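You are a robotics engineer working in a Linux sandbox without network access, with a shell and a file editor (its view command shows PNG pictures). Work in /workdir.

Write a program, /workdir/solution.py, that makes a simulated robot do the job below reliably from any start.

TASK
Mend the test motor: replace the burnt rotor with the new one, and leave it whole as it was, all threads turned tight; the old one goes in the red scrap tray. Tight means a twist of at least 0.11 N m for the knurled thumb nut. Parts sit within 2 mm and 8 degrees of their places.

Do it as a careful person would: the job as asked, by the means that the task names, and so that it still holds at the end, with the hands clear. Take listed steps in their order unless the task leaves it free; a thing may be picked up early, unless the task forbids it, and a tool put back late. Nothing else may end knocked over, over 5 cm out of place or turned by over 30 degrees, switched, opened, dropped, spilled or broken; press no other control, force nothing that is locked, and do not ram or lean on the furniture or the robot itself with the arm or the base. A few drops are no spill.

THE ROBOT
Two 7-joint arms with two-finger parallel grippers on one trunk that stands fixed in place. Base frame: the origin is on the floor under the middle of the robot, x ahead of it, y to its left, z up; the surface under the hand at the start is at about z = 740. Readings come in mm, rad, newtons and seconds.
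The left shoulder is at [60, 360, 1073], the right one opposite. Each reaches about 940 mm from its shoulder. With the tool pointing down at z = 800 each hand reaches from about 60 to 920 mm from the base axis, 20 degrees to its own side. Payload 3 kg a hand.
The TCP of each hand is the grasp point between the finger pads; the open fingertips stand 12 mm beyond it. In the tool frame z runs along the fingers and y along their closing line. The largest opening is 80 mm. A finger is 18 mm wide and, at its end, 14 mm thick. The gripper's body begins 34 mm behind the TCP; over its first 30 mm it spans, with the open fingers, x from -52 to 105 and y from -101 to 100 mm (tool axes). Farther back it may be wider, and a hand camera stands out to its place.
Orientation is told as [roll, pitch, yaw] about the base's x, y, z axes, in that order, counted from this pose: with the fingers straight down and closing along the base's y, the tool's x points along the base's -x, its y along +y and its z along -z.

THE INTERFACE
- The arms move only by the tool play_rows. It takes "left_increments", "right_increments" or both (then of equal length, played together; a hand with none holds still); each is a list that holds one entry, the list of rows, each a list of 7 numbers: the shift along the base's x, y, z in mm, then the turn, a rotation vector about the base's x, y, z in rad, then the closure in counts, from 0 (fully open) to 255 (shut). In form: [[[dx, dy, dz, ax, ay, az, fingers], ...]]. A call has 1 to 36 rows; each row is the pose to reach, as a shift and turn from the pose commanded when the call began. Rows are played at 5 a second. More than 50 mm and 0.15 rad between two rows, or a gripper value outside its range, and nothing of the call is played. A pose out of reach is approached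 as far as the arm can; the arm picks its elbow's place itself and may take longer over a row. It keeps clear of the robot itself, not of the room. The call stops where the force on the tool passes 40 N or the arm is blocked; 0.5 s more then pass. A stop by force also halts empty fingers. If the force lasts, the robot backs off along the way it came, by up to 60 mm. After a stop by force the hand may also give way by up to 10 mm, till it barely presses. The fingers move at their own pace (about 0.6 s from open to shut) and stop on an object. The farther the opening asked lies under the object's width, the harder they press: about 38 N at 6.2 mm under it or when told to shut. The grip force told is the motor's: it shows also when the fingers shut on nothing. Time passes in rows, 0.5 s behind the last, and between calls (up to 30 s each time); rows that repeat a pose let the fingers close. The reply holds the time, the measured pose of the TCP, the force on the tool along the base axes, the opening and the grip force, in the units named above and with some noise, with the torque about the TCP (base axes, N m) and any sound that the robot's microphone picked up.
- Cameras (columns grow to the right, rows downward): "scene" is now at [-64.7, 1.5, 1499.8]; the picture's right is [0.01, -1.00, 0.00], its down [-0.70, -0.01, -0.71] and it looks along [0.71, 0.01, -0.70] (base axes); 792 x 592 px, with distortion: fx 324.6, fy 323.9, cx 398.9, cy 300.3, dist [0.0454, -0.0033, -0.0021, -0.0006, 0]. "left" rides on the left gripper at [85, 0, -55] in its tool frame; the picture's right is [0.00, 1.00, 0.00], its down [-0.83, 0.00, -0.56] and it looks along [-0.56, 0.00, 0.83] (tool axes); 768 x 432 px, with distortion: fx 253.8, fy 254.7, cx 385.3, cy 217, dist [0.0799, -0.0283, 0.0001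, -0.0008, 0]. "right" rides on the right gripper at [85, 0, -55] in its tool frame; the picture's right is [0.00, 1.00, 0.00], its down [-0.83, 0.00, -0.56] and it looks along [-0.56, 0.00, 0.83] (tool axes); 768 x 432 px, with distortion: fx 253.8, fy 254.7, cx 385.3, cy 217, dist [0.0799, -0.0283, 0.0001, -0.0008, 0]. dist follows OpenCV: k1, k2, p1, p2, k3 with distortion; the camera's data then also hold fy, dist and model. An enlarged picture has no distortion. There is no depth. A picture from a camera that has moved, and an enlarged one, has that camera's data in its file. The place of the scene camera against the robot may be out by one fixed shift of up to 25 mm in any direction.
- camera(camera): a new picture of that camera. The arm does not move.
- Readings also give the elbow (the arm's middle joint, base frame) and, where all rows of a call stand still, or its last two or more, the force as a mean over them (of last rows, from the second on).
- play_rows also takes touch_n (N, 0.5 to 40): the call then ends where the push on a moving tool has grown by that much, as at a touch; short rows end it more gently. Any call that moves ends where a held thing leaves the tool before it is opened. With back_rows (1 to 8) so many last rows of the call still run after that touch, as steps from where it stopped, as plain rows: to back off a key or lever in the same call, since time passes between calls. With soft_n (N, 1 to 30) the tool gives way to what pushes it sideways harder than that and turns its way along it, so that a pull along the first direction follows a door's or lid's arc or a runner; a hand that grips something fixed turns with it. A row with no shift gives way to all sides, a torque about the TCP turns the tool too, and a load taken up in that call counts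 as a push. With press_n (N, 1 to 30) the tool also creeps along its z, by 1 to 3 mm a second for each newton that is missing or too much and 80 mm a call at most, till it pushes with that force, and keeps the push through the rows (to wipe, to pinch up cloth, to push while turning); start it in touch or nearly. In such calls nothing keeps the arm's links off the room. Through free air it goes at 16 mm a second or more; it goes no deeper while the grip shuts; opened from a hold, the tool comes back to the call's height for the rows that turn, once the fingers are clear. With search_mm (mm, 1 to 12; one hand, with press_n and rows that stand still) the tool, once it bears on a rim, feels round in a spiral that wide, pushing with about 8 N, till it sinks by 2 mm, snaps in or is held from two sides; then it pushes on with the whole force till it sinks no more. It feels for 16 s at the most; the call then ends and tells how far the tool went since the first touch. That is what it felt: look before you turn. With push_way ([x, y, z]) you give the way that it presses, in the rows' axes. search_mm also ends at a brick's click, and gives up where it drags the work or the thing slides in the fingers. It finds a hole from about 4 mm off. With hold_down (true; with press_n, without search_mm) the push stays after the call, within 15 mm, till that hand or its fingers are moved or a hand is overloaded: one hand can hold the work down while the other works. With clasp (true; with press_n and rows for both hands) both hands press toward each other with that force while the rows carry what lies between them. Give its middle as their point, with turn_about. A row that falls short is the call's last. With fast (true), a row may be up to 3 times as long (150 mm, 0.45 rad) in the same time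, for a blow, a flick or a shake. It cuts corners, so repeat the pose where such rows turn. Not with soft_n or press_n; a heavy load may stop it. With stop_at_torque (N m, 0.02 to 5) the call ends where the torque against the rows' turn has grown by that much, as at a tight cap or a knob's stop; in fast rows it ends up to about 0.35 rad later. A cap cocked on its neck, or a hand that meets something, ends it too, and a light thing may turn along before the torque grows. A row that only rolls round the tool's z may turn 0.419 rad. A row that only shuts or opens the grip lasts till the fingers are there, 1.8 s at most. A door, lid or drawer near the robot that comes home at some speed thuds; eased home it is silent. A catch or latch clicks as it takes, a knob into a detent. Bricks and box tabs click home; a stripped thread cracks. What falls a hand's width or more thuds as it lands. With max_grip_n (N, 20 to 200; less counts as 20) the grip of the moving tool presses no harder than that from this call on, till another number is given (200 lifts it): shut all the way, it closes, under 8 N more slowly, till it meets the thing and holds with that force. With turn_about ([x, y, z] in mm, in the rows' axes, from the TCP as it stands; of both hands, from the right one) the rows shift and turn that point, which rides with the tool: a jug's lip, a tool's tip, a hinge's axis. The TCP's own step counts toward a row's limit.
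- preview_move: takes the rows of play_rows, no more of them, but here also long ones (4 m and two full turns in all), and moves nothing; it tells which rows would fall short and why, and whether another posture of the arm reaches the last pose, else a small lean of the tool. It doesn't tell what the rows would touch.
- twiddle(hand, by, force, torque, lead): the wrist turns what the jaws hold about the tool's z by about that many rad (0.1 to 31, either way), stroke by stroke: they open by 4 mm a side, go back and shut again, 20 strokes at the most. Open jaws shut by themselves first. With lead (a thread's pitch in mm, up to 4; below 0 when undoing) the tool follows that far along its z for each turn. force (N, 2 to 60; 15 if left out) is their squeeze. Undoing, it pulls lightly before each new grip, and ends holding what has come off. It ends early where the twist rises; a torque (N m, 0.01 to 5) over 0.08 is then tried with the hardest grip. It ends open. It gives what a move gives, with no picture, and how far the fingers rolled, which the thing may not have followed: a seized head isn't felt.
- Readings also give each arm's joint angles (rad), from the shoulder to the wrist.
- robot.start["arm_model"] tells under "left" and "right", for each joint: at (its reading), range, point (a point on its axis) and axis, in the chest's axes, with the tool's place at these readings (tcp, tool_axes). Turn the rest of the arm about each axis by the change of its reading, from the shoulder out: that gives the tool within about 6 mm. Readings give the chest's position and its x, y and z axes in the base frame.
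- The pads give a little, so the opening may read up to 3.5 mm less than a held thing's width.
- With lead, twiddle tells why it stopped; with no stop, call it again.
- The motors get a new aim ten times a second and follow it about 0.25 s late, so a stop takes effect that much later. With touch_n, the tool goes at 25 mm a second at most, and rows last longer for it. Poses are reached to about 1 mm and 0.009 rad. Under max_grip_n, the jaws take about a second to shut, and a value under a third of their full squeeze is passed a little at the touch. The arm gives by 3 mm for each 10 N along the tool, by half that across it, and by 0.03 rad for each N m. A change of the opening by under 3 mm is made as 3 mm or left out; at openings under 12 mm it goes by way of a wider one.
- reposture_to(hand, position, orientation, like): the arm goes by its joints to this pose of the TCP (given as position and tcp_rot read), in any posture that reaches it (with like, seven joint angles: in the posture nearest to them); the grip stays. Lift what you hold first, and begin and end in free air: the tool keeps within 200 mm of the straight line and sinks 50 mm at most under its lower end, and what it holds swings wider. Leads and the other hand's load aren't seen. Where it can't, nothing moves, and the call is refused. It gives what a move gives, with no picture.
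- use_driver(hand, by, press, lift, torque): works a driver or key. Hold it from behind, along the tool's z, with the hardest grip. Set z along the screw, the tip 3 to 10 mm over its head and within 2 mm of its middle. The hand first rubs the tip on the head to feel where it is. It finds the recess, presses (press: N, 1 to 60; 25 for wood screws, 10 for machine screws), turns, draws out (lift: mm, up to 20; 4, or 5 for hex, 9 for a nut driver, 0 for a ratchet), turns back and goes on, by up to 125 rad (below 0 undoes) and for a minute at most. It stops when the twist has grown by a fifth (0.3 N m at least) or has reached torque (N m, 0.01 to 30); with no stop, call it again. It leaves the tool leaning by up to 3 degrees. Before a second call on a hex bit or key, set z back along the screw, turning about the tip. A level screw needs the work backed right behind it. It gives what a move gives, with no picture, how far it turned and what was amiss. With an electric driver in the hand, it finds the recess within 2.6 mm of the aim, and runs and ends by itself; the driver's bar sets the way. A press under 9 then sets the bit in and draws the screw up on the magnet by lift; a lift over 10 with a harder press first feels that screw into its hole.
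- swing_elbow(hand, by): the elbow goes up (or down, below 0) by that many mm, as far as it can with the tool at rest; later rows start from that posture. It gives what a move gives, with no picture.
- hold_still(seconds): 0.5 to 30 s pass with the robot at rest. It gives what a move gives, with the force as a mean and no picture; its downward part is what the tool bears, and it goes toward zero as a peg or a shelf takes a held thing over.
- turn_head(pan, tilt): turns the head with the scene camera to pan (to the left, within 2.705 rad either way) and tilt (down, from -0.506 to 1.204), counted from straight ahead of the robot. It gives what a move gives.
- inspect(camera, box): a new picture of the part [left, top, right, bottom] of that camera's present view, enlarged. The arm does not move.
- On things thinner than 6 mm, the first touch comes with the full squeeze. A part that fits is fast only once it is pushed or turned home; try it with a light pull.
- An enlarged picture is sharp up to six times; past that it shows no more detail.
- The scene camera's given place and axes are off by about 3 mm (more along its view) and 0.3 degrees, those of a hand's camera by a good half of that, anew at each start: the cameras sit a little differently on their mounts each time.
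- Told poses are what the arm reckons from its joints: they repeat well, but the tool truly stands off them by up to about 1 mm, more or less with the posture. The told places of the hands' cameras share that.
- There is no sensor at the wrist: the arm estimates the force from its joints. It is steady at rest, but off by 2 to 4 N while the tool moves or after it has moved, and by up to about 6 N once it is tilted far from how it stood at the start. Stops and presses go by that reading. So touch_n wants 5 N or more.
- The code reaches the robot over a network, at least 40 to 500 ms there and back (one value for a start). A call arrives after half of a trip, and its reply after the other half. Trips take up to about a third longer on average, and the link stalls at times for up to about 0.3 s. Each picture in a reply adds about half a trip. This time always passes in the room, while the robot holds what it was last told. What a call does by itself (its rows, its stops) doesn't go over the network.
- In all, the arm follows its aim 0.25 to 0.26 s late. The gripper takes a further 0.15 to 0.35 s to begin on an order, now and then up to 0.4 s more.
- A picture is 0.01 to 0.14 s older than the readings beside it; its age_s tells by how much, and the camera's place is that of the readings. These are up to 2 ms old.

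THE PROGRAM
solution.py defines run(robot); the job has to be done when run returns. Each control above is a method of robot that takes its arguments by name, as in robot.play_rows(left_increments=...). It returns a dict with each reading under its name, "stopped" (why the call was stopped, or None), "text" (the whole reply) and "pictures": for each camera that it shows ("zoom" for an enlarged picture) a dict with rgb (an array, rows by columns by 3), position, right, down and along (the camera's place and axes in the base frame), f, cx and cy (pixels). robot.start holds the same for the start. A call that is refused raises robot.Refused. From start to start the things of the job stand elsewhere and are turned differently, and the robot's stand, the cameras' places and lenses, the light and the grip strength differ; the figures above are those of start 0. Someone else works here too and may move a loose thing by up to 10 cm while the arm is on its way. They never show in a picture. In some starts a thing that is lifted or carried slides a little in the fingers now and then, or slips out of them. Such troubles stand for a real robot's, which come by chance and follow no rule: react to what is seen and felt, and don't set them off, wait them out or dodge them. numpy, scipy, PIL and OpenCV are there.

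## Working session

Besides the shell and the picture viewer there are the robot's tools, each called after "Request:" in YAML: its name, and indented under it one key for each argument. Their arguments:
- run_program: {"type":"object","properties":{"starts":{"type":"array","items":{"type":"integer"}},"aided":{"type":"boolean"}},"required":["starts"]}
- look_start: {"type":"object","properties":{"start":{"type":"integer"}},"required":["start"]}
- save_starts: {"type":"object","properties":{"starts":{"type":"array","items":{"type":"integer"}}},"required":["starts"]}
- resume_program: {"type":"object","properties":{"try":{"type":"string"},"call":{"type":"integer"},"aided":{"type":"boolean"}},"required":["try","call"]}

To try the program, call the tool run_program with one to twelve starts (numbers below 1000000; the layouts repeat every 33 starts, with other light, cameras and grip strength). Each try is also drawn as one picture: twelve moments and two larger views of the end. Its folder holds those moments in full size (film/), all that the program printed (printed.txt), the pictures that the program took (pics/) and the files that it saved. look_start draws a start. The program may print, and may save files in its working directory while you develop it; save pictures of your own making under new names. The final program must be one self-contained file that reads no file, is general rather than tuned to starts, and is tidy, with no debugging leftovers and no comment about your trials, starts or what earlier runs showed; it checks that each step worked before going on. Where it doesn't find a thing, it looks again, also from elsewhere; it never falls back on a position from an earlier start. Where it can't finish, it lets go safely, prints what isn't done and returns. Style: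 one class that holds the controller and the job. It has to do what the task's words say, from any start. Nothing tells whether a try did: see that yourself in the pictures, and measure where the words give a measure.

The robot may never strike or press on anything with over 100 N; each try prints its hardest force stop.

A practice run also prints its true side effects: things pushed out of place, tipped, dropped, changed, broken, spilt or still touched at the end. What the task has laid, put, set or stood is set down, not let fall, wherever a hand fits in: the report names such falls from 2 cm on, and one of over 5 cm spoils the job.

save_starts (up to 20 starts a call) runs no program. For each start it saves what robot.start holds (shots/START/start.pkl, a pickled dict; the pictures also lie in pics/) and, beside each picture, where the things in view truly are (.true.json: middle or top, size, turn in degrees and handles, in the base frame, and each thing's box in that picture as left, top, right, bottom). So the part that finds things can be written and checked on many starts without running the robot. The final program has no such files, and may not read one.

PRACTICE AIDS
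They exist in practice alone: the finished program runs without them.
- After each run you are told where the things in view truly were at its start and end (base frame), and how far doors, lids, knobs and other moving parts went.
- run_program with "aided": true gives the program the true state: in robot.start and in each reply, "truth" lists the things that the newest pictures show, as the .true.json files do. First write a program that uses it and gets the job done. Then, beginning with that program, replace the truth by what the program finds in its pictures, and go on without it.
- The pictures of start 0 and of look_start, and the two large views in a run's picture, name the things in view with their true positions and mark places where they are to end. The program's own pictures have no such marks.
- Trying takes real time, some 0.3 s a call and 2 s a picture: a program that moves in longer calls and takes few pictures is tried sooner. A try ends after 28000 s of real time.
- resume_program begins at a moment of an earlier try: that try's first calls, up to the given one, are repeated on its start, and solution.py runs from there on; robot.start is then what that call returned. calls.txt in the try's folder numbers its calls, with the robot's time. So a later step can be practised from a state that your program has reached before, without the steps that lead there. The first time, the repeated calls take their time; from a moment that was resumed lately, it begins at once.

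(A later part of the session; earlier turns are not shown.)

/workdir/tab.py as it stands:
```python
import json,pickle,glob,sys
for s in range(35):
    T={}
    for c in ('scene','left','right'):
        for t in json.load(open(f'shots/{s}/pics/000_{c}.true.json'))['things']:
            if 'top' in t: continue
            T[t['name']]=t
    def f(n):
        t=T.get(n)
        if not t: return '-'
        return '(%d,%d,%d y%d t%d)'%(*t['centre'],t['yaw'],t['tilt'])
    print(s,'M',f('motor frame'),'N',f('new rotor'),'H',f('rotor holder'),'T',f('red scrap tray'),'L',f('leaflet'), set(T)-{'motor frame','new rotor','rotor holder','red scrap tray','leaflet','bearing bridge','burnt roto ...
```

```bash
cd /workdir/dev; cat off.py dbg.py fake.py mk.sh; ls old/src1; cat t7.py t6.py
```

```text
"""offline helpers"""
import sys,glob,numpy as np,cv2,pickle,time
sys.path.insert(0,'/workdir/dev'); import viz
src=''.join(open(f).read() for f in sorted(glob.glob('/workdir/dev/src/*.py')))
g={}; exec(src,g); globals().update({k:v for k,v in g.items() if not k.startswith('__')})
np.set_printoptions(precision=2,suppress=True,linewidth=200)
STARTS=[0,2,5,9,10,13,14,20,21,25,29,31]
def rawview(pic):
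    return SimpleNamespace(place=np.array(pic['position']),axes=np.array([pic['right'],pic['down'],pic['along']]),focal=np.array([pic['f'],pic.get('fy',pic['f'])]),middle=np.array([pic['cx'],pic['cy']])-.5,dist=pic.get('dist',np.zeros(5)),rgb=pic['rgb'])
def true_things(truth):
    T={t['name']:t for t in truth if 'centre' in t}; W={'table':(UP*740,EYE)}
    def pr(n): t=T[n]; return np.array([*t['centre'][:2],740.]),turn(UP*np.radians(t['yaw']-90))
    if 'leaflet' in T: p,R=pr('leaflet'); W['leaflet']=(p+R@[96,0,0],R)
    for a,b in (('tray','red scrap tray'),('whole','motor frame'),('holder','rotor holder')):
        if b in T: W[a]=pr(b)
    return W,T
def scene_of(W): return [(SHAPES[n.split()[-1]],*W[n]) for n in W]
def draw(view,scene,up=1,col=(0,255,0),im=None):
    if im is None: im=cv2.resize(view.rgb[:,:,::-1],None,fx=up,fy=up,interpolation=cv2.INTER_CUBIC)
    for sh,p,R in scene:
        if sh is SHAPES['table']: continue
        P,_=outline(view,sh,p,R,np.linalg.norm(p-view.place)/view.focal[0]*3/up)
        px,d=project(view,P); ok=(d>5)&(px>0).all(1)&(px<view.rgb.shape[1::-1]).all(1); P,px,d=P[ok],px[ok],d[ok]
        if not len(P): continue
        dd,_,_=cast(view.place,(P-view.place)/d[:,None],scene)
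        for u,v in ((px[dd>d-.3]+.5)*up-.5).round().astype(int):
            if v<im.shape[0] and u<im.shape[1]: im[v,u]=col
    return im
def sheet(ims,cols,out='/tmp/a.png'):
    h=max(i.shape[0] for i in ims); w=max(i.shape[1] for i in ims); S=np.zeros((h*-(-len(ims)//cols),w*cols,3),np.uint8)
    for k,i in enumerate(ims): S[k//cols*h:k//cols*h+i.shape[0],k%cols*w:k%cols*w+i.shape[1]]=i
    cv2.imwrite(out,S)
def pose_of(last,h): return np.array(last[h+'_position']),Rotation.from_euler('xyz',last[h+'_tcp_rot']).as_matrix()@DOWN
def mkview(d,mount,mat,true=None,h=None):
    v=rawview(d['pic']); h=h or d['hand']
    v.size=np.array(v.rgb.shape[1::-1]); v.raw=v.rgb; v.rgb=cv2.GaussianBlur(v.rgb.astype(np.float32),(0,0),0.8)
    R=v.axes.T@mount[1]; p=v.place-R@mount[0]; v.tcp=(p,R)
    if true is not None: v.place=p+R@true[0]; v.axes=true[1]@R.T
    v.opening=d['last'][h+'_gripper_width']; v.own=[(finger_shape(v.opening),p,R)]
    if mat is None:
        g=np.stack(np.meshgrid(np.arange(0,v.size[0],4),np.arange(0,v.size[1],4)),-1); w=rays(v,g); P=v.place+w*((740-v.place[2])/w[...,2:])
        k=(abs(P[...,0]-850)<200)&(abs(P[...,1])<500); mat=np.median(tones(v.rgb)[::4,::4][k],0)
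    v.mat=mat; v.shares=colour_shares(v.rgb,mat); return v
def mount_of(st,h):
    v=rawview(st['pictures'][h]); p,R=pose_of(st,h); return R.T@(v.place-p),v.axes@R
def drawv(v,scene,up=1,**k):
    w=SimpleNamespace(**{**vars(v),'rgb':v.raw}); return draw(w,scene,up,**k)
def calib(v,mount):
    own,v.own=v.own,[]; p,R=v.tcp
    (p2,R2),q=fit([v],[],grip_shape(v.opening),v.tcp,[2,2,2,.003,.003,.003],4); v.own=own
    return (R2.T@(v.place-p2),v.axes@R2),q,(p2,R2)


import pickle, time
np.set_printoptions(precision=2, suppress=True, linewidth=200)
class Dbg(MotorRepair):
    verbose = True
    def call(self, control, **k):
        r = super().call(control, **k)
        l = self.state; self.ncall = getattr(self, 'ncall', 0) + 1
        with open('log.pkl', 'ab') as f: pickle.dump((control, k, {a: b for a, b in l.items() if a != 'pictures'}), f)
        h = k.get('hand') or ('left' if 'left_increments' in k else 'right')
        ex = [x[:150] for x in l['text'].split('\n') if not x.startswith(('left_', 'right_', 't:', 'chest', 'head', 'stops so far')) and 'joints allow' not in x]
        if self.verbose or ex:
            print(' ', l['t'], control[:5], h[0], l[h + '_position'], l[h + '_tcp_rot'], 'F', l[h + '_wrist_force'], 'w', l[h + '_gripper_width'], l[h + '_gripper_force'], 'q', l[h + '_joint angles'][2], l[h + '_joint angles'][6], ex or '')
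        return r
    def tell(self, *names, cam='right'):
        r = self.robot.camera(camera=cam)
        print('   truth', [(t['name'], t['centre'], t['yaw'], t.get('tilt')) for t in r.get('truth', []) if 'centre' in t and any(n in t['name'] for n in names)])
    def snap(self, h, name, P=None, size=80):
        if P is None:
            r = self.robot.camera(camera=h); p = r['pictures'][h]
        else:
            t, R = self.pose(h); c = t + R @ [85, 0, -55.]; A = R @ np.array([[0, 1, 0], [-.8266, 0, -.5627], [-.5627, 0, .8266]]).T
            q = A.T @ (np.array(P, float) - c); x = q[:2] / q[2]; x = x * (1 + .08 * (x @ x) - .028 * (x @ x) ** 2); u, v = 254 * x + [385, 217]; r = 254 * size / 2 / q[2]
            r = self.robot.inspect(camera=h, box=[float(b) for b in (max(0, u - r), max(0, v - r), min(768, u + r), min(432, v + r))]); p = r['pictures']['zoom']
        cv2.imwrite(name + '.png', p['rgb'][:, :, ::-1])
        pickle.dump(dict(pic=p, last={k: v for k, v in self.state.items() if k != 'pictures'}, truth=r.get('truth')), open(name + '.pkl', 'wb'))
    def start0(self):
        Z = lambda x, y, a=0: (np.array([x, y, 740.]), turn(UP * np.radians(a)))
        self.things.update({'leaflet': Z(570, -121, 1), 'tray': Z(720, 105), 'holder': Z(720, -300), 'motor': Z(720, -120)})
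        for h in HANDS:
            self.opening[h] = 0 if self.state[h + '_gripper_force'] > 5 else round(self.width(h))
"""kinematic stand-in for the robot, to catch coding errors before a run"""
import sys,runpy,pickle,numpy as np,os
from scipy.spatial.transform import Rotation
class Fake:
    class Refused(Exception): pass
    def __init__(s,g,start):
        s.g=g; s.start=pickle.load(open(f'/workdir/shots/{start}/start.pkl','rb')); s.st={k:v for k,v in s.start.items() if k not in('pictures','arm_model')}; s.st['text']=''
        s.m=g['MotorRepair'](s); s.m.state=s.st
    def out(s): return dict(s.st)
    def setp(s,h,p,R,q):
        s.st[h+'_position']=list(map(float,np.round(p,1))); s.st[h+'_tcp_rot']=list(map(float,np.round(Rotation.from_matrix(R@s.g['DOWN']).as_euler('xyz'),3))); s.st[h+'_joint angles']=list(map(float,np.round(q,3)))
    def play_rows(s,left_increments=None,right_increments=None,**k):
        for h,rows in(('left',left_increments),('right',right_increments)):
            if not rows: continue
            rows=np.array(rows[0]); assert len(rows)<=36
            p,R=s.m.pose(h); poses=[(p+r[:3],s.g['turn'](r[3:6])@R) for r in rows]
            for a,b in zip([(p,R)]+poses,poses):
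                v=s.g['rotvec'](b[1]@a[1].T); roll=np.linalg.norm(np.cross(v,a[1][:,2]))<1e-3
                assert np.linalg.norm(a[0]-b[0])<=50 and np.linalg.norm(v)<=(0.419 if roll else 0.15),(a,b)
            fine=[x for a,b in zip([(p,R)]+poses,poses) for x in s.g['line'](a,b)]
            q=s.m.trace(h,s.m.joints(h),fine); assert q is not None,'cannot follow'
            s.setp(h,*poses[-1],q[-1]); s.st[h+'_gripper_width']=round(80-rows[-1,6]*80/255,1); s.st['t']=round(s.st['t']+.2*len(rows)+.7,1)
        return s.out()
    def swing_elbow(s,hand,by):
        p,R=s.m.pose(hand); q,room=s.m.postures(hand,p[None],R[None])
        if room[0]>0: s.setp(hand,p,R,q[0])
        return s.out()
    def twiddle(s,**k): return s.out()
    def hold_still(s,**k): return s.out()
    def camera(s,camera): return dict(pictures=s.start['pictures'],text='')
    def inspect(s,camera,box): return dict(pictures={'zoom':s.start['pictures'][camera]},text='')
if __name__=='__main__':
    os.makedirs('/tmp/fk',exist_ok=True); os.chdir('/tmp/fk')
    g=runpy.run_path('/workdir/solution.py'); f=Fake(g,int(sys.argv[1]))
    if len(sys.argv)>2:
        fh=open('/workdir/runs/'+sys.argv[2]+'/log.pkl','rb')
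        while 1:
            try: l=pickle.load(fh)[2]
            except EOFError: break
        l={k:v for k,v in l.items() if k.startswith(('left_','right_'))}; f.st.update(l); f.start.update(l)
    g['run'](f)
#!/bin/bash
cd /workdir/dev; cat src/*.py dbg.py "$@" > /workdir/solution.py
a_head.py
b_parts.py
c_motion.py
from off import *
LIE=turn([0,-np.pi/2,0])
ims=[]; out={}
def ok(P): return (abs(P[:,0]-790)<290)&(abs(P[:,1])<520)
for s in map(int,sys.argv[1:] or STARTS):
    st=viz.start(s); L=lambda f: viz.load(f'/workdir/runs/014_start{s}/{f}'); C={}; V=[]; W={}; T={}
    for f in ('sl','sr'): a,b=true_things(L(f)['truth']); W.update(a); T.update(b)
    for h in HANDS:
        m=mount_of(st,h); mat=mkview(L('s'+h[0]),m,None).mat; true=calib(mkview(L('f'+h[0]),m,mat),m)[0]; C[h]=(m,mat,true); V.append(mkview(L('s'+h[0]),*C[h]))
    K={'table':(UP*740,EYE)}; print(s,end=' ')
    for n,key,rest,al,sp in (('leaflet',PRINT,(740,EYE),lambda P:(abs(P[:,0]-600)<150)&(np.cos(P[:,2])>.8)&(abs(P[:,1])<400),0),('tray',RED,(740,EYE),ok,0),('whole',BRASS,(740,EYE),ok,0),('holder',PALE,(740,EYE),ok,0),('rotor',COPPER,(754,LIE),ok,1)):
        t0=time.time(); c=search(V,scene_of(K),SHAPES[n],[rest],key,al); t1=time.time()
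        r=[fit(V,scene_of(K),SHAPES[n],po,[10,10,3 if sp else .5,.1 if sp else .003,.1 if sp else .003,.2],8) for po in c]
        po,q=max(r,key=lambda x:x[1]); K[n]=po
        tr=W[n][0] if n in W else np.array(T['new rotor']['centre'])-po[1][:,2]*6.15
        print(f'| {n} {np.round(po[0]-tr,1)} q{np.round([x[1] for x in r],2)} {t1-t0:.1f}+{time.time()-t1:.1f}s',end=' ')
    print(); out[s]=(K,C)
    ims+=[drawv(v,scene_of(K),2)[:520] for v in V[:1]]
sheet([cv2.resize(i,None,fx=.62,fy=.62,interpolation=cv2.INTER_AREA) for i in ims],2)
pickle.dump(out,open('/tmp/surv.pkl','wb'))
from off import *
ims=[]; E=[]
for s in STARTS:
    st=viz.start(s); L=lambda f: viz.load(f'/workdir/runs/014_start{s}/{f}'); C={}
    W={}
    for f in ('sl','sr'): W.update(true_things(L(f)['truth'])[0])
    for h in HANDS:
        m=mount_of(st,h); mat=mkview(L('s'+h[0]),m,None).mat; v=mkview(L('f'+h[0]),m,mat)
        true,q,po=calib(v,m); C[h]=(m,mat,true); print(s,h,'cal',true[0]-m[0],round(q,2),rotvec(true[1].T@m[1])*1000)
        if s in (0,2,5): ims.append(drawv(v,[(grip_shape(v.opening),*po)]))
    for f in ('m0','m1'):
        d=L(f); m,mat,true=C[d['hand']]; o=[]
        for t in (None,true):
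            v=mkview(d,m,mat,t); t0=time.time(); b=W['whole'][0]+UP*102
            top=solid(PIECES['bridge']+paired(moved(PIECES['nut'],np.array([0,33,6.5]))))
            (p,R),q=fit([v],[(SHAPES['base'],*W['whole']),(SHAPES['motor'],*W['whole'])],top,(b,EYE),[3,3,3,.002,.002,.05])
            e=p-b; o+=[v.tcp[1].T@e]; print('    ',f,'err(tool)',o[-1],'base',e,round(q,2),round(time.time()-t0,2),end='')
        print(); E.append(o)
E=np.array(E); print(E.mean(0),E.std(0))
sheet(ims,2)
```

```bash
cd /workdir/dev; cat e5.py; cat e9.py; cat t8.py
```

```text
def strokes(j,h,n,sg):
    for i in range(n):
        p,R=j.pose(h); ax=R[:,2]
        j.opening[h]=10; rows=[j.row(h)]+[j.row(h,-sg*UP*0.66*k/13,ax*sg*0.4*k) for k in (*range(1,14),13)]
        j.opening[h]=26; rows+=[j.row(h,-sg*UP*0.66,ax*sg*0.4*k) for k in range(13,-1,-1)]
        j.rows(h,rows)
def ready(j,h,p,sg):
    j.opening[h]=27
    q,_=j.postures(h,np.array([p]),np.array([DOWN]))
    mid=(q[0,6]+0.785)*-SIDE[h]
    j.travel(h,(p+UP*25,upright(mid)))
    j.rows(h,[j.row(h,spin=UP*sg*2.6*k/7) for k in range(1,8)])
    j.settle(h,(p+UP*12,upright(mid+sg*2.6)))
    j.move(h,(p,upright(mid+sg*2.6)),step=6)
def run(robot):
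    j=Dbg(robot); j.start0(); h='right'
    j.travel('left',(np.array([600,430,1080.]),DOWN))
    for k,y in enumerate((-153,-87)):
        ready(j,h,np.array([720,y,859.]),-1)
        strokes(j,h,7,-1)
        j.call('twiddle',hand=h,by=-15,lead=-0.8,force=30); j.opening[h]=10
        j.tell('nut','frame')
        j.shift(h,UP*20)
        j.snap(h,'n%d'%k,j.pose(h)[0],50)
        j.travel(h,(np.array([800,-230-60*k,775.]),DOWN))
        j.shift(h,-UP*22,step=3,touch_n=5)
        j.jaws(h,30)
        j.shift(h,UP*40)
        j.snap(h,'m%d'%k,[800,-230-60*k,750],50)
    j.opening[h]=40
    j.travel(h,(np.array([720,-120,880.]),upright(np.pi/2)))
    j.snap(h,'e0',[720,-120,840],80)
    j.move(h,(np.array([720,-120,842.]),upright(np.pi/2)),step=10)
    j.jaws(h,0)
    j.shift(h,UP*50,step=5)
    j.snap(h,'e2',[720,-120,880],80)
    j.tell('bridge','frame','stator','burnt')
    j.travel(h,(np.array([790,-400,890.]),upright(np.pi/2)))
    j.shift(h,-UP*108)
    j.shift(h,-UP*15,step=3,touch_n=5)
    j.jaws(h,40)
    j.shift(h,UP*50)
    j.snap(h,'e3',[790,-400,760],80)
    j.travel(h,(np.array([720,-120,880.]),upright(np.pi/2)))
    j.snap(h,'e4',[720,-120,820],80)
    j.travel(h,(np.array([720,-120,880.]),upright(0)))
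    j.snap(h,'e5',[720,-120,820],80)
    j.travel(h,(np.array([600,-450,1080.]),DOWN))
def tilted(az,al):
    w=level(az); z=-w*np.sin(al)-UP*np.cos(al); x=w*np.cos(al)-UP*np.sin(al); return np.column_stack([x,np.cross(z,x),z])
def run(robot):
    j=Dbg(robot); j.verbose=False; T={}
    def keep(name,h,r):
        p=r['pictures'].get(h) or r['pictures']['zoom']; p=dict(p); cv2.imwrite(name+'.png',p.pop('rgb')[:,:,::-1])
        pickle.dump(dict(pic=p,hand=h,last={k:v for k,v in j.state.items() if k!='pictures'},truth=r.get('truth')),open(name+'.pkl','wb'))
        for t in r.get('truth') or []:
            if 'centre' in t: T[t['name']]=t
    for t in robot.start.get('truth') or []:
        if 'centre' in t: T[t['name']]=t
    for h in HANDS: j.opening[h]=60; j.move(h,(np.append(j.aim[h][0][:2],1080),DOWN))
    for h in sorted(HANDS,key=lambda h:SIDE[h]*j.aim[h][0][1]): j.move(h,(np.array([650,SIDE[h]*170,1080.]),DOWN))
    for h in HANDS:
        keep('s'+h[0],h,robot.camera(camera=h))
        keep('f'+h[0],h,robot.inspect(camera=h,box=[257,240,513,384]))
    if 'leaflet' not in T: return
    def pr(n): t=T[n]; return np.array([*t['centre'][:2],740.]),turn(UP*np.radians(t['yaw']-90))
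    p,R=pr('leaflet'); j.things['leaflet']=(p+R@[96,0,0],R)
    j.things['tray']=pr('red scrap tray'); j.things['motor']=pr('motor frame'); m=j.things['motor'][0]
    j.things['bridge']=(m+UP*102,EYE); j.things['a nut']=(m+[0,33,115],EYE); j.things['b nut']=(m+[0,-33,115],EYE)
    h='right' if m[1]<0 else 'left'; o=HANDS[h=='left']
    j.move(o,(np.array([600,SIDE[o]*440,1080.]),DOWN))
    def zoom(name,P,size):
        t,R=j.pose(h); c=t+R@[85,0,-55.]; A=R@np.array([[0,1,0],[-.8266,0,-.5627],[-.5627,0,.8266]]).T
        q=A.T@(P-c); x=q[:2]/q[2]; x=x*(1+.08*(x@x)-.028*(x@x)**2); u,v=254*x+[385,217]; r=254*size/2/q[2]
        keep(name,h,robot.inspect(camera=h,box=[float(b) for b in (max(0,u-r),max(0,v-r),min(768,u+r),min(432,v+r))]))
    for k,yaw in enumerate((0.5*SIDE[h],-1.4*SIDE[h])):
        j.travel(h,(m+UP*160,upright(yaw))); zoom('m%d'%k,m+UP*95,110)
    n=np.array(T['new rotor']['centre'])
    P=[(n+UP*z+level(a)*d,tilted(a,al)) for z in (70,120,170) for a in np.arange(0,6.28,.52) for al,d in ((0,0),(.3,20),(-.3,-20))]
    r=j.rate(h,P,60); r=np.minimum(r,15)-np.array([p[2] for p,_ in P])/20
    j.travel(h,P[r.argmax()]); zoom('r',n,130); keep('w',h,robot.camera(camera=h))
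from off import *
LIE=turn([0,-np.pi/2,0])
def ok(P): return (abs(P[:,0]-790)<290)&(abs(P[:,1])<520)
for s in map(int,sys.argv[1:] or range(33)):
    st=viz.start(s); T=viz.truth(s); W,_=true_things(T.values()); V=[]
    for h in HANDS:
        m=mount_of(st,h); V.append(mkview(dict(pic=st['pictures'][h],last=st,hand=h),m,None))
    K={'table':(UP*740,EYE)}; print(s,[int(v.tcp[0][0]) for v in V],int(W['leaflet'][0][0]),end=' ')
    for n,key,rest,al,sp in (('leaflet',PRINT,(740,EYE),lambda P:(abs(P[:,0]-600)<150)&(np.cos(P[:,2])>.8)&(abs(P[:,1])<400),0),('tray',RED,(740,EYE),ok,0),('whole',BRASS,(740,EYE),ok,0),('holder',PALE,(740,EYE),ok,0),('rotor',COPPER,(754,LIE),ok,1)):
        c=search(V,scene_of(K),SHAPES[n],[rest],key,al)
        r=[fit(V,scene_of(K),SHAPES[n],po,[10,10,3 if sp else .5,.1 if sp else .003,.1 if sp else .003,.2],20 if n=='leaflet' else 8) for po in c]
        if not r: print('|',n,'none',end=''); continue
        po,q=max(r,key=lambda x:x[1]); K[n]=po
        tr=W[n][0] if n in W else np.array(T['new rotor']['centre'])-po[1][:,2]*6.15 if n=='rotor' else po[0]
        print(f'| {n} {np.linalg.norm(po[0]-tr):.1f} q{np.round([x[1] for x in r],2)}',end=' ')
    print()
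```

View /workdir/start0/pics/000_scene.png

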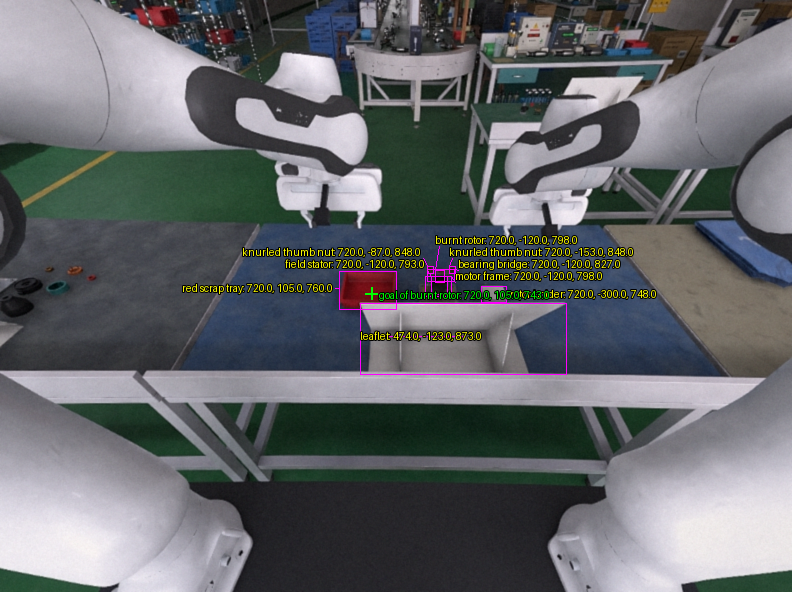

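```bash
cd /workdir; python tab.py 2>/dev/null | head -40; cat dev/viz.py; ls runs | tail -30
```

```text
0 M (720,-120,798 y90 t0) N (621,-62,754 y28 t90) H (720,-300,748 y90 t0) T (720,105,760 y90 t0) L (474,-123,873 y91 t0) 
1 M (770,-20,798 y90 t0) N (684,-229,754 y-38 t90) H (770,-200,748 y90 t0) T (770,205,760 y90 t0) L (519,-17,873 y89 t0) 
2 M (720,-20,798 y90 t0) N (752,-127,755 y-79 t95) H - T (720,205,760 y90 t0) L (478,-57,873 y91 t0) 
3 M (720,30,798 y90 t0) N (649,-158,754 y171 t90) H (720,-150,748 y90 t0) T (720,255,760 y90 t0) L (479,51,873 y90 t0) 
4 M (720,-20,798 y90 t0) N (640,-121,754 y-108 t90) H (720,-200,748 y90 t0) T (720,205,760 y90 t0) L (476,-20,873 y90 t0) 
5 M (720,80,798 y90 t0) N (627,58,754 y124 t90) H (720,-100,748 y90 t0) T (720,305,760 y90 t0) L (476,80,873 y90 t0) 
6 M (770,30,798 y90 t0) N (689,-64,754 y75 t90) H (770,-150,748 y90 t0) T (770,255,760 y90 t0) L (526,30,873 y90 t0) 
7 M (720,80,798 y90 t0) N (689,-211,754 y136 t90) H (720,-100,748 y90 t0) T (720,305,760 y90 t0) L (517,63,873 y89 t0) 
8 M (720,30,798 y90 t0) N (638,-23,754 y-50 t90) H (720,-150,748 y90 t0) T (720,255,760 y90 t0) L (470,23,873 y89 t0) 
9 M (720,-70,798 y90 t0) N (756,47,754 y57 t90) H (720,-250,748 y90 t0) T (720,155,760 y90 t0) L (505,28,873 y86 t0) 
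10 M (770,30,798 y90 t0) N (886,-131,754 y108 t90) H (770,-150,748 y90 t0) T (749,158,760 y1 t0) L (525,38,873 y92 t0) 
11 M (720,-70,798 y90 t0) N (885,-163,754 y166 t90) H - T (720,155,760 y90 t0) L (472,-100,873 y88 t0) 
12 M (720,-70,798 y90 t0) N (869,-163,754 y-8 t90) H (720,-250,748 y90 t0) T (720,155,760 y90 t0) L (519,-166,873 y85 t0) 
13 M (720,-70,798 y90 t0) N (810,-9,754 y-44 t90) H (720,-250,748 y90 t0) T (720,155,760 y90 t0) L (509,23,873 y82 t0) 
14 M (720,30,798 y90 t0) N (786,83,757 y-96 t82) H (720,-150,748 y90 t0) T (720,255,760 y90 t0) L (487,13,873 y93 t0) 
15 M (770,30,798 y90 t0) N (707,85,754 y175 t90) H (770,-150,748 y90 t0) T (770,255,760 y90 t0) L (553,42,873 y93 t0) 
16 M (770,-20,798 y90 t0) N (690,46,754 y118 t90) H (770,-200,748 y90 t0) T (770,205,760 y90 t0) L (526,-20,873 y90 t0) 
17 M (720,-120,798 y90 t0) N (817,-57,754 y51 t90) H (720,-300,748 y90 t0) T (720,105,760 y90 t0) L (495,-199,873 y83 t0) 
18 M (770,30,798 y90 t0) N (675,-178,754 y146 t90) H (770,-150,748 y90 t0) T (770,255,760 y90 t0) L (549,128,873 y82 t0) 
19 M (720,30,798 y90 t0) N (825,11,754 y-53 t90) H (720,-150,748 y90 t0) T (720,255,760 y90 t0) L (540,-67,873 y94 t0) 
20 M (770,-70,798 y90 t0) N (764,50,754 y-75 t90) H (770,-250,748 y90 t0) T (770,155,760 y90 t0) L (553,5,873 y98 t0) 
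21 M (720,-120,798 y90 t0) N (635,-120,754 y27 t90) H (720,-300,748 y90 t0) T (720,105,760 y90 t0) L (484,-116,873 y90 t0) 
22 M (720,80,798 y90 t0) N (651,16,754 y173 t90) H (720,-100,748 y90 t0) T (720,305,760 y90 t0) L (510,38,873 y89 t0) 
23 M (720,-20,798 y90 t0) N (643,-132,754 y-77 t90) H (720,-200,748 y90 t0) T (720,205,760 y90 t0) L (482,-30,873 y90 t0) 
24 M (720,80,798 y90 t0) N (618,-128,754 y-104 t90) H (720,-100,748 y90 t0) T (720,305,760 y90 t0) L (496,169,873 y85 t0) 
25 M (720,-20,798 y90 t0) N (912,-160,754 y-52 t90) H (720,-200,748 y90 t0) T (720,205,760 y90 t0) L (513,-143,873 y88 t0) 
26 M (770,-70,798 y90 t0) N (833,-232,754 y-131 t90) H (770,-250,748 y90 t0) T (770,155,760 y90 t0) L (533,-113,873 y92 t0) 
27 M (720,-70,798 y90 t0) N (831,-136,754 y-71 t90) H (720,-250,748 y90 t0) T (720,155,760 y90 t0) L (494,-131,873 y90 t0) 
28 M (720,-70,798 y90 t0) N (643,-295,754 y-7 t90) H (720,-250,748 y90 t0) T (720,155,760 y90 t0) L (476,-201,873 y88 t0) 
29 M (770,-120,798 y90 t0) N (700,-262,755 y-90 t95) H - T (770,105,760 y90 t0) L (519,-114,873 y90 t0) 
30 M (720,-20,798 y90 t0) N (695,-130,754 y67 t90) H (720,-200,748 y90 t0) T (720,205,760 y90 t0) L (491,-14,873 y90 t0) 
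31 M (720,30,798 y90 t0) N (646,31,754 y-126 t89) H (720,-150,748 y90 t0) T (720,255,760 y90 t0) L (477,31,873 y91 t0) 
32 M (770,-20,798 y90 t0) N (789,98,754 y-62 t90) H (770,-200,748 y90 t0) T (770,205,760 y90 t0) L (560,-134,873 y85 t0) 
33 M (720,-120,798 y90 t0) N (621,-62,754 y28 t90) H (720,-300,748 y90 t0) T (720,105,760 y90 t0) L (474,-123,873 y91 t0) 
34 M (770,-20,798 y90 t0) N (684,-229,754 y-38 t90) H (770,-200,748 y90 t0) T (770,205,760 y90 t0) L (519,-17,873 y89 t0) 
import numpy as np,cv2,pickle,json
def proj(pic,P):
    P=np.atleast_2d(P); q=(P-pic['position'])@np.array([pic['right'],pic['down'],pic['along']]).T
    x,y=q[:,0]/q[:,2],q[:,1]/q[:,2]
    if 'dist' in pic:
        k1,k2,p1,p2,k3=pic['dist']; r=x*x+y*y; g=1+k1*r+k2*r*r+k3*r**3
        x,y=x*g+2*p1*x*y+p2*(r+2*x*x),y*g+p1*(r+2*y*y)+2*p2*x*y
    return np.c_[pic['cx']+pic['f']*x,pic['cy']+pic.get('fy',pic['f'])*y]
def ray(pic,uv):
    uv=np.atleast_2d(np.array(uv,float))
    K=np.array([[pic['f'],0,pic['cx']],[0,pic.get('fy',pic['f']),pic['cy']],[0,0,1]])
    n=cv2.undistortPoints(uv[:,None],K,np.array(pic.get('dist',np.zeros(5))))[:,0]
    return np.c_[n,np.ones(len(n))]@np.array([pic['right'],pic['down'],pic['along']])
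def onplane(pic,uv,v,ax=2):
    r=ray(pic,uv); c=np.array(pic['position']); return c+r*((v-c[ax])/r[:,ax])[:,None]
def truth(s):
    T={}
    for c in ('scene','left','right'):
        for t in json.load(open(f'/workdir/shots/{s}/pics/000_{c}.true.json'))['things']:
            if 'top' not in t: T[t['name']]=t
    return T
def start(s): return pickle.load(open(f'/workdir/shots/{s}/start.pkl','rb'))
def shot(f): return pickle.load(open(f,'rb'))
def load(f):
    d=pickle.load(open(f+'.pkl','rb'))
    if 'rgb' not in d['pic']: d['pic']['rgb']=cv2.imread(f+'.png')[:,:,::-1].copy()
    return d
002_start1
004_start0
005_start0
006_start0
007_start0
008_start0
009_start0
010_start0
011_start0
012_start0
013_start0
014_start0
014_start10
014_start13
014_start14
014_start2
014_start20
014_start21
014_start25
014_start29
014_start31
014_start5
014_start9
```

```bash
cd /workdir/dev; cat e6.py e7.py e8.py; ls /workdir/runs/013_start0 | head -50; grep -n -i "twid" /workdir/runs/0{09,10,11,12,13}_start0/printed.txt | cut -c1-420
```

```text
def tilted(az,al):
    w=level(az); z=-w*np.sin(al)-UP*np.cos(al); x=w*np.cos(al)-UP*np.sin(al); return np.column_stack([x,np.cross(z,x),z])
def run(robot):
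    j=Dbg(robot); j.start0(); h='left'
    j.opening[h]=26
    R=tilted(np.pi/2,np.pi/4); C=np.array([720,-118,836.5])
    j.travel(h,(C+UP*45,R))
    j.snap(h,'a0',[720,-120,830],100)
    j.travel('right',(np.array([730,-260,900.]),tilted(np.pi*1.5,0.3)))
    j.tell('burnt','stator','frame',cam=h)
    for k,(up,d) in enumerate([(16,(0,0)),(16,(1.3,0)),(16,(0,-1.3)),(8,(-1.2,1.2))]):
        j.move(h,(C+UP*5,R),step=10)
        j.move(h,(C,R),step=3,touch_n=5)
        j.jaws(h,0)
        if k==0: j.snap(h,'a1',[720,-120,830],100)
        j.shift(h,UP*22,step=5)
        if k==0: j.snap(h,'a2',[720,-120,830],100); j.snap('right','a3',[720,-120,830],100)
        j.tell('burnt','stator','frame',cam=h)
        j.move(h,(C+[*d,22],R))
        j.move(h,(C+[*d,up],R),step=3,touch_n=5)
        j.jaws(h,26)
        j.move(h,(C+UP*40,R),step=10)
        j.tell('burnt','stator','frame',cam=h)
        j.snap('right','b%d'%k,[720,-120,830],80)
    j.move(h,(C+UP*5,R),step=10)
    j.move(h,(C,R),step=3,touch_n=5)
    j.jaws(h,0)
    j.shift(h,UP*115,step=8)
    j.tell('burnt','stator','frame',cam=h)
    j.snap(h,'c0',j.pose(h)[0]-UP*35,130)
    j.snap('right','c1',[720,-120,810],80)
    T=tilted(np.pi/2,np.pi/4)@np.diag([-1,-1,1])
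    p=np.array([720,105+40,743+14.5+2])
    j.travel(h,(p+UP*70,T))
    j.snap(h,'c2',j.pose(h)[0]-[0,35,0],130)
    j.move(h,(p+UP*8,T),step=10)
    j.move(h,(p-UP*5,T),step=2,touch_n=5)
    j.tell('burnt','tray',cam=h)
    j.jaws(h,30)
    j.shift(h,UP*70)
    j.tell('burnt','tray',cam=h)
    j.snap(h,'c3',[720,105,750],150)
    j.travel(h,(np.array([600,430,1080.]),DOWN))
    h='right'
    for k,(dp,yaw) in enumerate([((0,0,45),np.pi/2),((0,-60,80),np.pi/2),((-50,0,120),0)]):
        j.travel(h,(C+dp,upright(yaw)))
        j.snap(h,'d%d'%k,[720,-120,810],80)
def tilted(az,al):
    w=level(az); z=-w*np.sin(al)-UP*np.cos(al); x=w*np.cos(al)-UP*np.sin(al); return np.column_stack([x,np.cross(z,x),z])
FLIP=np.diag([-1.,-1,1])
def lying(d): d=unit(d); return np.column_stack([UP,np.cross(d,UP),d])
def run(robot):
    j=Dbg(robot); j.start0(); h='right'
    j.things.update({'bridge':(np.array([790,-400,772.]),EYE),'a nut':(np.array([801,-229,753.]),EYE),'b nut':(np.array([767,-210,753.]),EYE)})
    c=np.array([623,-66.5,754.5]); A=lying([-.466,.885,0])
    opts=[]
    for sk in (0,15,-15,30,-30,45,-45):
      for al in (90,70,110):
        for az in (0,15,-15):
          for F in (EYE,FLIP):
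            R=turn(UP*np.radians(sk))@A@tilted(np.radians(az),np.radians(al))@F
            w=28/np.cos(np.radians(sk))+18*abs(np.tan(np.radians(sk)))+12
            b=placed(finger_boxes(w),c,R); low=(b[:,0,2]-(np.abs(b[:,2:,2])*b[:,1]).sum(1)).min()
            p=c+R[:,2]/R[2,2]*max(741.5-low,0)
            m=j.rate(h,[(p,R),(p-R[:,2]*50,R)],w).min()
            opts.append((min(m,12)-abs(sk)/10-abs(al-90)/10-abs(az)/5,m,sk,al,az,w,p,R))
    opts.sort(key=lambda o:-o[0])
    for o in opts[:4]: print(o[:7])
    _,m,sk,al,az,w,p,R=opts[0]
    j.opening[h]=w
    j.travel(h,(p-R[:,2]*50,R)); j.snap(h,'a0',c,130)
    j.move(h,(p,R),step=10); j.jaws(h,0); j.shift(h,-R[:,2]*50,step=10); j.snap(h,'a1',j.pose(h)[0],130); j.tell('new')
    A=turn(UP*np.radians(sk))@A
    j.held[h]=('rotor',R.T@(c-p),R.T@A)
    best=[]
    for x,y in ((680,-470),(700,-500),(640,-440),(880,-300),(850,-130)):
      for a in range(0,360,30):
        c2=np.array([x,y,754.5]); A2=lying(level(np.radians(a))); R2=A2@A.T@R; p2=c2+A2@A.T@(p-c)
        best.append((j.rate(h,[(p2,R2),(c2+A2@[2,0,44],A2@tilted(0,np.pi/4))],40).min(),x,y,a))
    best.sort(reverse=True); print(np.array(best[:8])); _,x,y,a=best[0]; print(_,a)
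    c2=np.array([x,y,754.5]); A2=lying(level(np.radians(a))); R2=A2@A.T@R; p2=c2+A2@A.T@(p-c)
    j.travel(h,(p2+UP*30,R2)); j.move(h,(p2+UP*6,R2),step=10); j.move(h,(p2-UP*3,R2),step=3,touch_n=5); j.jaws(h,40); j.held[h]=None; j.shift(h,UP*40); j.tell('new'); j.snap(h,'a2',c2,130)
    R=A2@tilted(0,np.pi/4); p=c2+A2@[2,0,44]; j.opening[h]=30
    j.travel(h,(p+UP*40,R)); j.snap(h,'a3',c2,130)
    j.move(h,(p,R),step=8); j.jaws(h,0); j.shift(h,UP*40,step=10); j.snap(h,'a4',c2+UP*40,130); j.tell('new')
    j.held[h]=('rotor',R.T@(c2-p),R.T@A2)
    R=tilted(-np.pi/2,np.pi/4); C=np.array([720,-122,836.3])
    j.travel(h,(C+UP*115,R)); j.snap(h,'a5',C+UP*75,130); j.tell('new')
    j.move(h,(C+UP*60,R),step=10); j.snap(h,'a6',C+UP*5,130)
    j.move(h,(C+UP*4,R),step=5,touch_n=6); j.tell('new','stator'); j.jaws(h,26); j.held[h]=None; j.shift(h,UP*45,step=10); j.tell('new','stator'); j.snap(h,'a7',C,100)
    del j.things['bridge']
    j.opening[h]=40; R=upright(np.pi/2); B=np.array([790.2,-400.4,772.])
    j.travel(h,(B+UP*40,R)); j.move(h,(B,R),step=8); j.jaws(h,0); j.shift(h,UP*30)
    j.held[h]=('bridge',np.zeros(3),R.T)
    C=np.array([720,-120.3,842.])
    j.travel(h,(C+UP*50,R)); j.snap(h,'b0',C+UP*30,110)
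    j.move(h,(C+UP*17,R),step=8); j.snap(h,'b1',C+UP*10,100)
    j.rows(h,[j.row(h)]*3,press_n=8,search_mm=3); print(j.state['text']); j.tell('bridge','new','frame'); j.snap(h,'b2',C,100)
def tilted(az,al):
    w=level(az); z=-w*np.sin(al)-UP*np.cos(al); x=w*np.cos(al)-UP*np.sin(al); return np.column_stack([x,np.cross(z,x),z])
def brief(j): print([x for x in j.state['text'].split('\n') if 'mean force' in x and 'right' in x or 'right_wrist_t' in x])
def run(robot):
    j=Dbg(robot); j.start0(); h='right'
    j.opening[h]=40
    R=upright(np.pi/2); B=np.array([790.2,-400.4,772.])
    j.travel(h,(B+UP*40,R)); j.move(h,(B,R),step=8); j.jaws(h,0); j.shift(h,UP*30,step=10)
    j.held[h]=('bridge',np.zeros(3),R.T)
    C=np.array([719.8,-120.5,842.])
    j.travel(h,(C+UP*50,R)); j.snap(h,'b0',C+UP*30,110)
    if j.width(h)<20: return
    j.opening['left']=80
    j.travel('left',(np.array([720,-20,885.]),tilted(np.pi/2,np.radians(66))));  j.snap('left','b3',C+UP*35,80)
    for k,d in enumerate([(1.5,-1),(-1,2),(0,0)]):
        j.move(h,(C+[*d,17],R),step=8)
        if k==0: j.snap(h,'b1',C+UP*10,100); j.snap('left','b4',C+UP*8,60)
        j.rows(h,[j.row(h)]*3,press_n=8,search_mm=3); j.aim[h]=j.pose(h); brief(j); j.tell('bridge','rotor','frame')
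        if k<2: j.shift(h,UP*18,step=5)
    j.jaws(h,40); j.held[h]=None; j.shift(h,UP*40); j.snap(h,'b2',C,100); j.snap('left','b5',C+UP*0,60)
    j.travel('left',(np.array([600,430,1080.]),DOWN))
    for k,(N,y) in enumerate((([801.2,-229.5,757.5],-153.4),([767.4,-210.1,757.5],-87.5))):
        N=np.array(N); j.opening[h]=30; R=upright(0)
        j.travel(h,(N+UP*30,R)); j.move(h,(N,R),step=8); j.jaws(h,0); j.shift(h,UP*20,step=10)
        j.held[h]=('nut',np.array([0,0,4.]),R.T)
        C=np.array([719.8+1.2*k,y-1.2*k,859.])
        j.travel(h,(C+UP*25,R)); j.snap(h,'n%d'%k,C+UP*10,70)
        if j.width(h)<15: return
        j.move(h,(C+UP*8,R),step=8)
        j.rows(h,[j.row(h)]*3,press_n=5,search_mm=3); j.aim[h]=j.pose(h); brief(j); j.tell('nut','frame')
        j.held[h]=None
        for i in range(3):
            j.call('twiddle',hand=h,by=8 if i==0 else 31,lead=0.8,force=30,torque=0.2); j.aim[h]=j.pose(h); brief(j); j.tell('nut','frame','bridge')
            if j.state['stopped']: break
        j.opening[h]=30; j.shift(h,UP*30); j.snap(h,'m%d'%k,C,70)
b0.pkl
b0.png
b1.pkl
b1.png
b2.pkl
b2.png
b3.pkl
b3.png
b4.pkl
b4.png
b5.pkl
b5.png
calls.txt
film
film.png
log.pkl
m0.pkl
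m0.png
n0.pkl
n0.png
n1.pkl
n1.png
pics
printed.txt
solution.py
/workdir/runs/009_start0/printed.txt:15:  71.3 twidd r [721.2, -153.2, 869.4] [-0.005, -0.005, -2.382] F [0.0, 0.4, -0.4] w 16.8 26.2 q 0.71 -3.259 ['fingers rolled: -5.411', 'strokes: 2', 'stopped: it has come off its thread and is still held']
/workdir/runs/009_start0/printed.txt:38:  157.7 twidd r [720.0, -87.4, 868.9] [0.007, 0.004, -2.297] F [-0.2, 0.7, 0.6] w 16.8 26.6 q 0.728 -3.248 ['fingers rolled: -5.411', 'strokes: 2', 'stopped: it has come off its thread and is still held']
/workdir/runs/013_start0/printed.txt:37:  320.6 twidd r [721.6, -154.9, 862.5] [-0.005, 0.005, -1.718] F [1.2, 0.3, -0.7] w 26.9 0.0 q -0.389 1.819 ['fingers rolled: 7.994', 'strokes: 4']
/workdir/runs/013_start0/printed.txt:40:  382.0 twidd r [720.1, -154.9, 862.0] [-0.003, 0.01, -1.904] F [0.4, 1.1, 0.5] w 27.9 0.0 q -0.328 2.03 ['fingers rolled: 15.882', 'strokes: 6']
/workdir/runs/013_start0/printed.txt:43:  451.1 twidd r [720.3, -154.9, 861.3] [0.016, 0.014, -0.212] F [0.4, 0.8, 0.1] w 27.7 0.0 q 0.009 0.494 ['fingers rolled: 14.853', 'strokes: 7', 'stopped: the twist at the wrist rose to the torque asked for']
```

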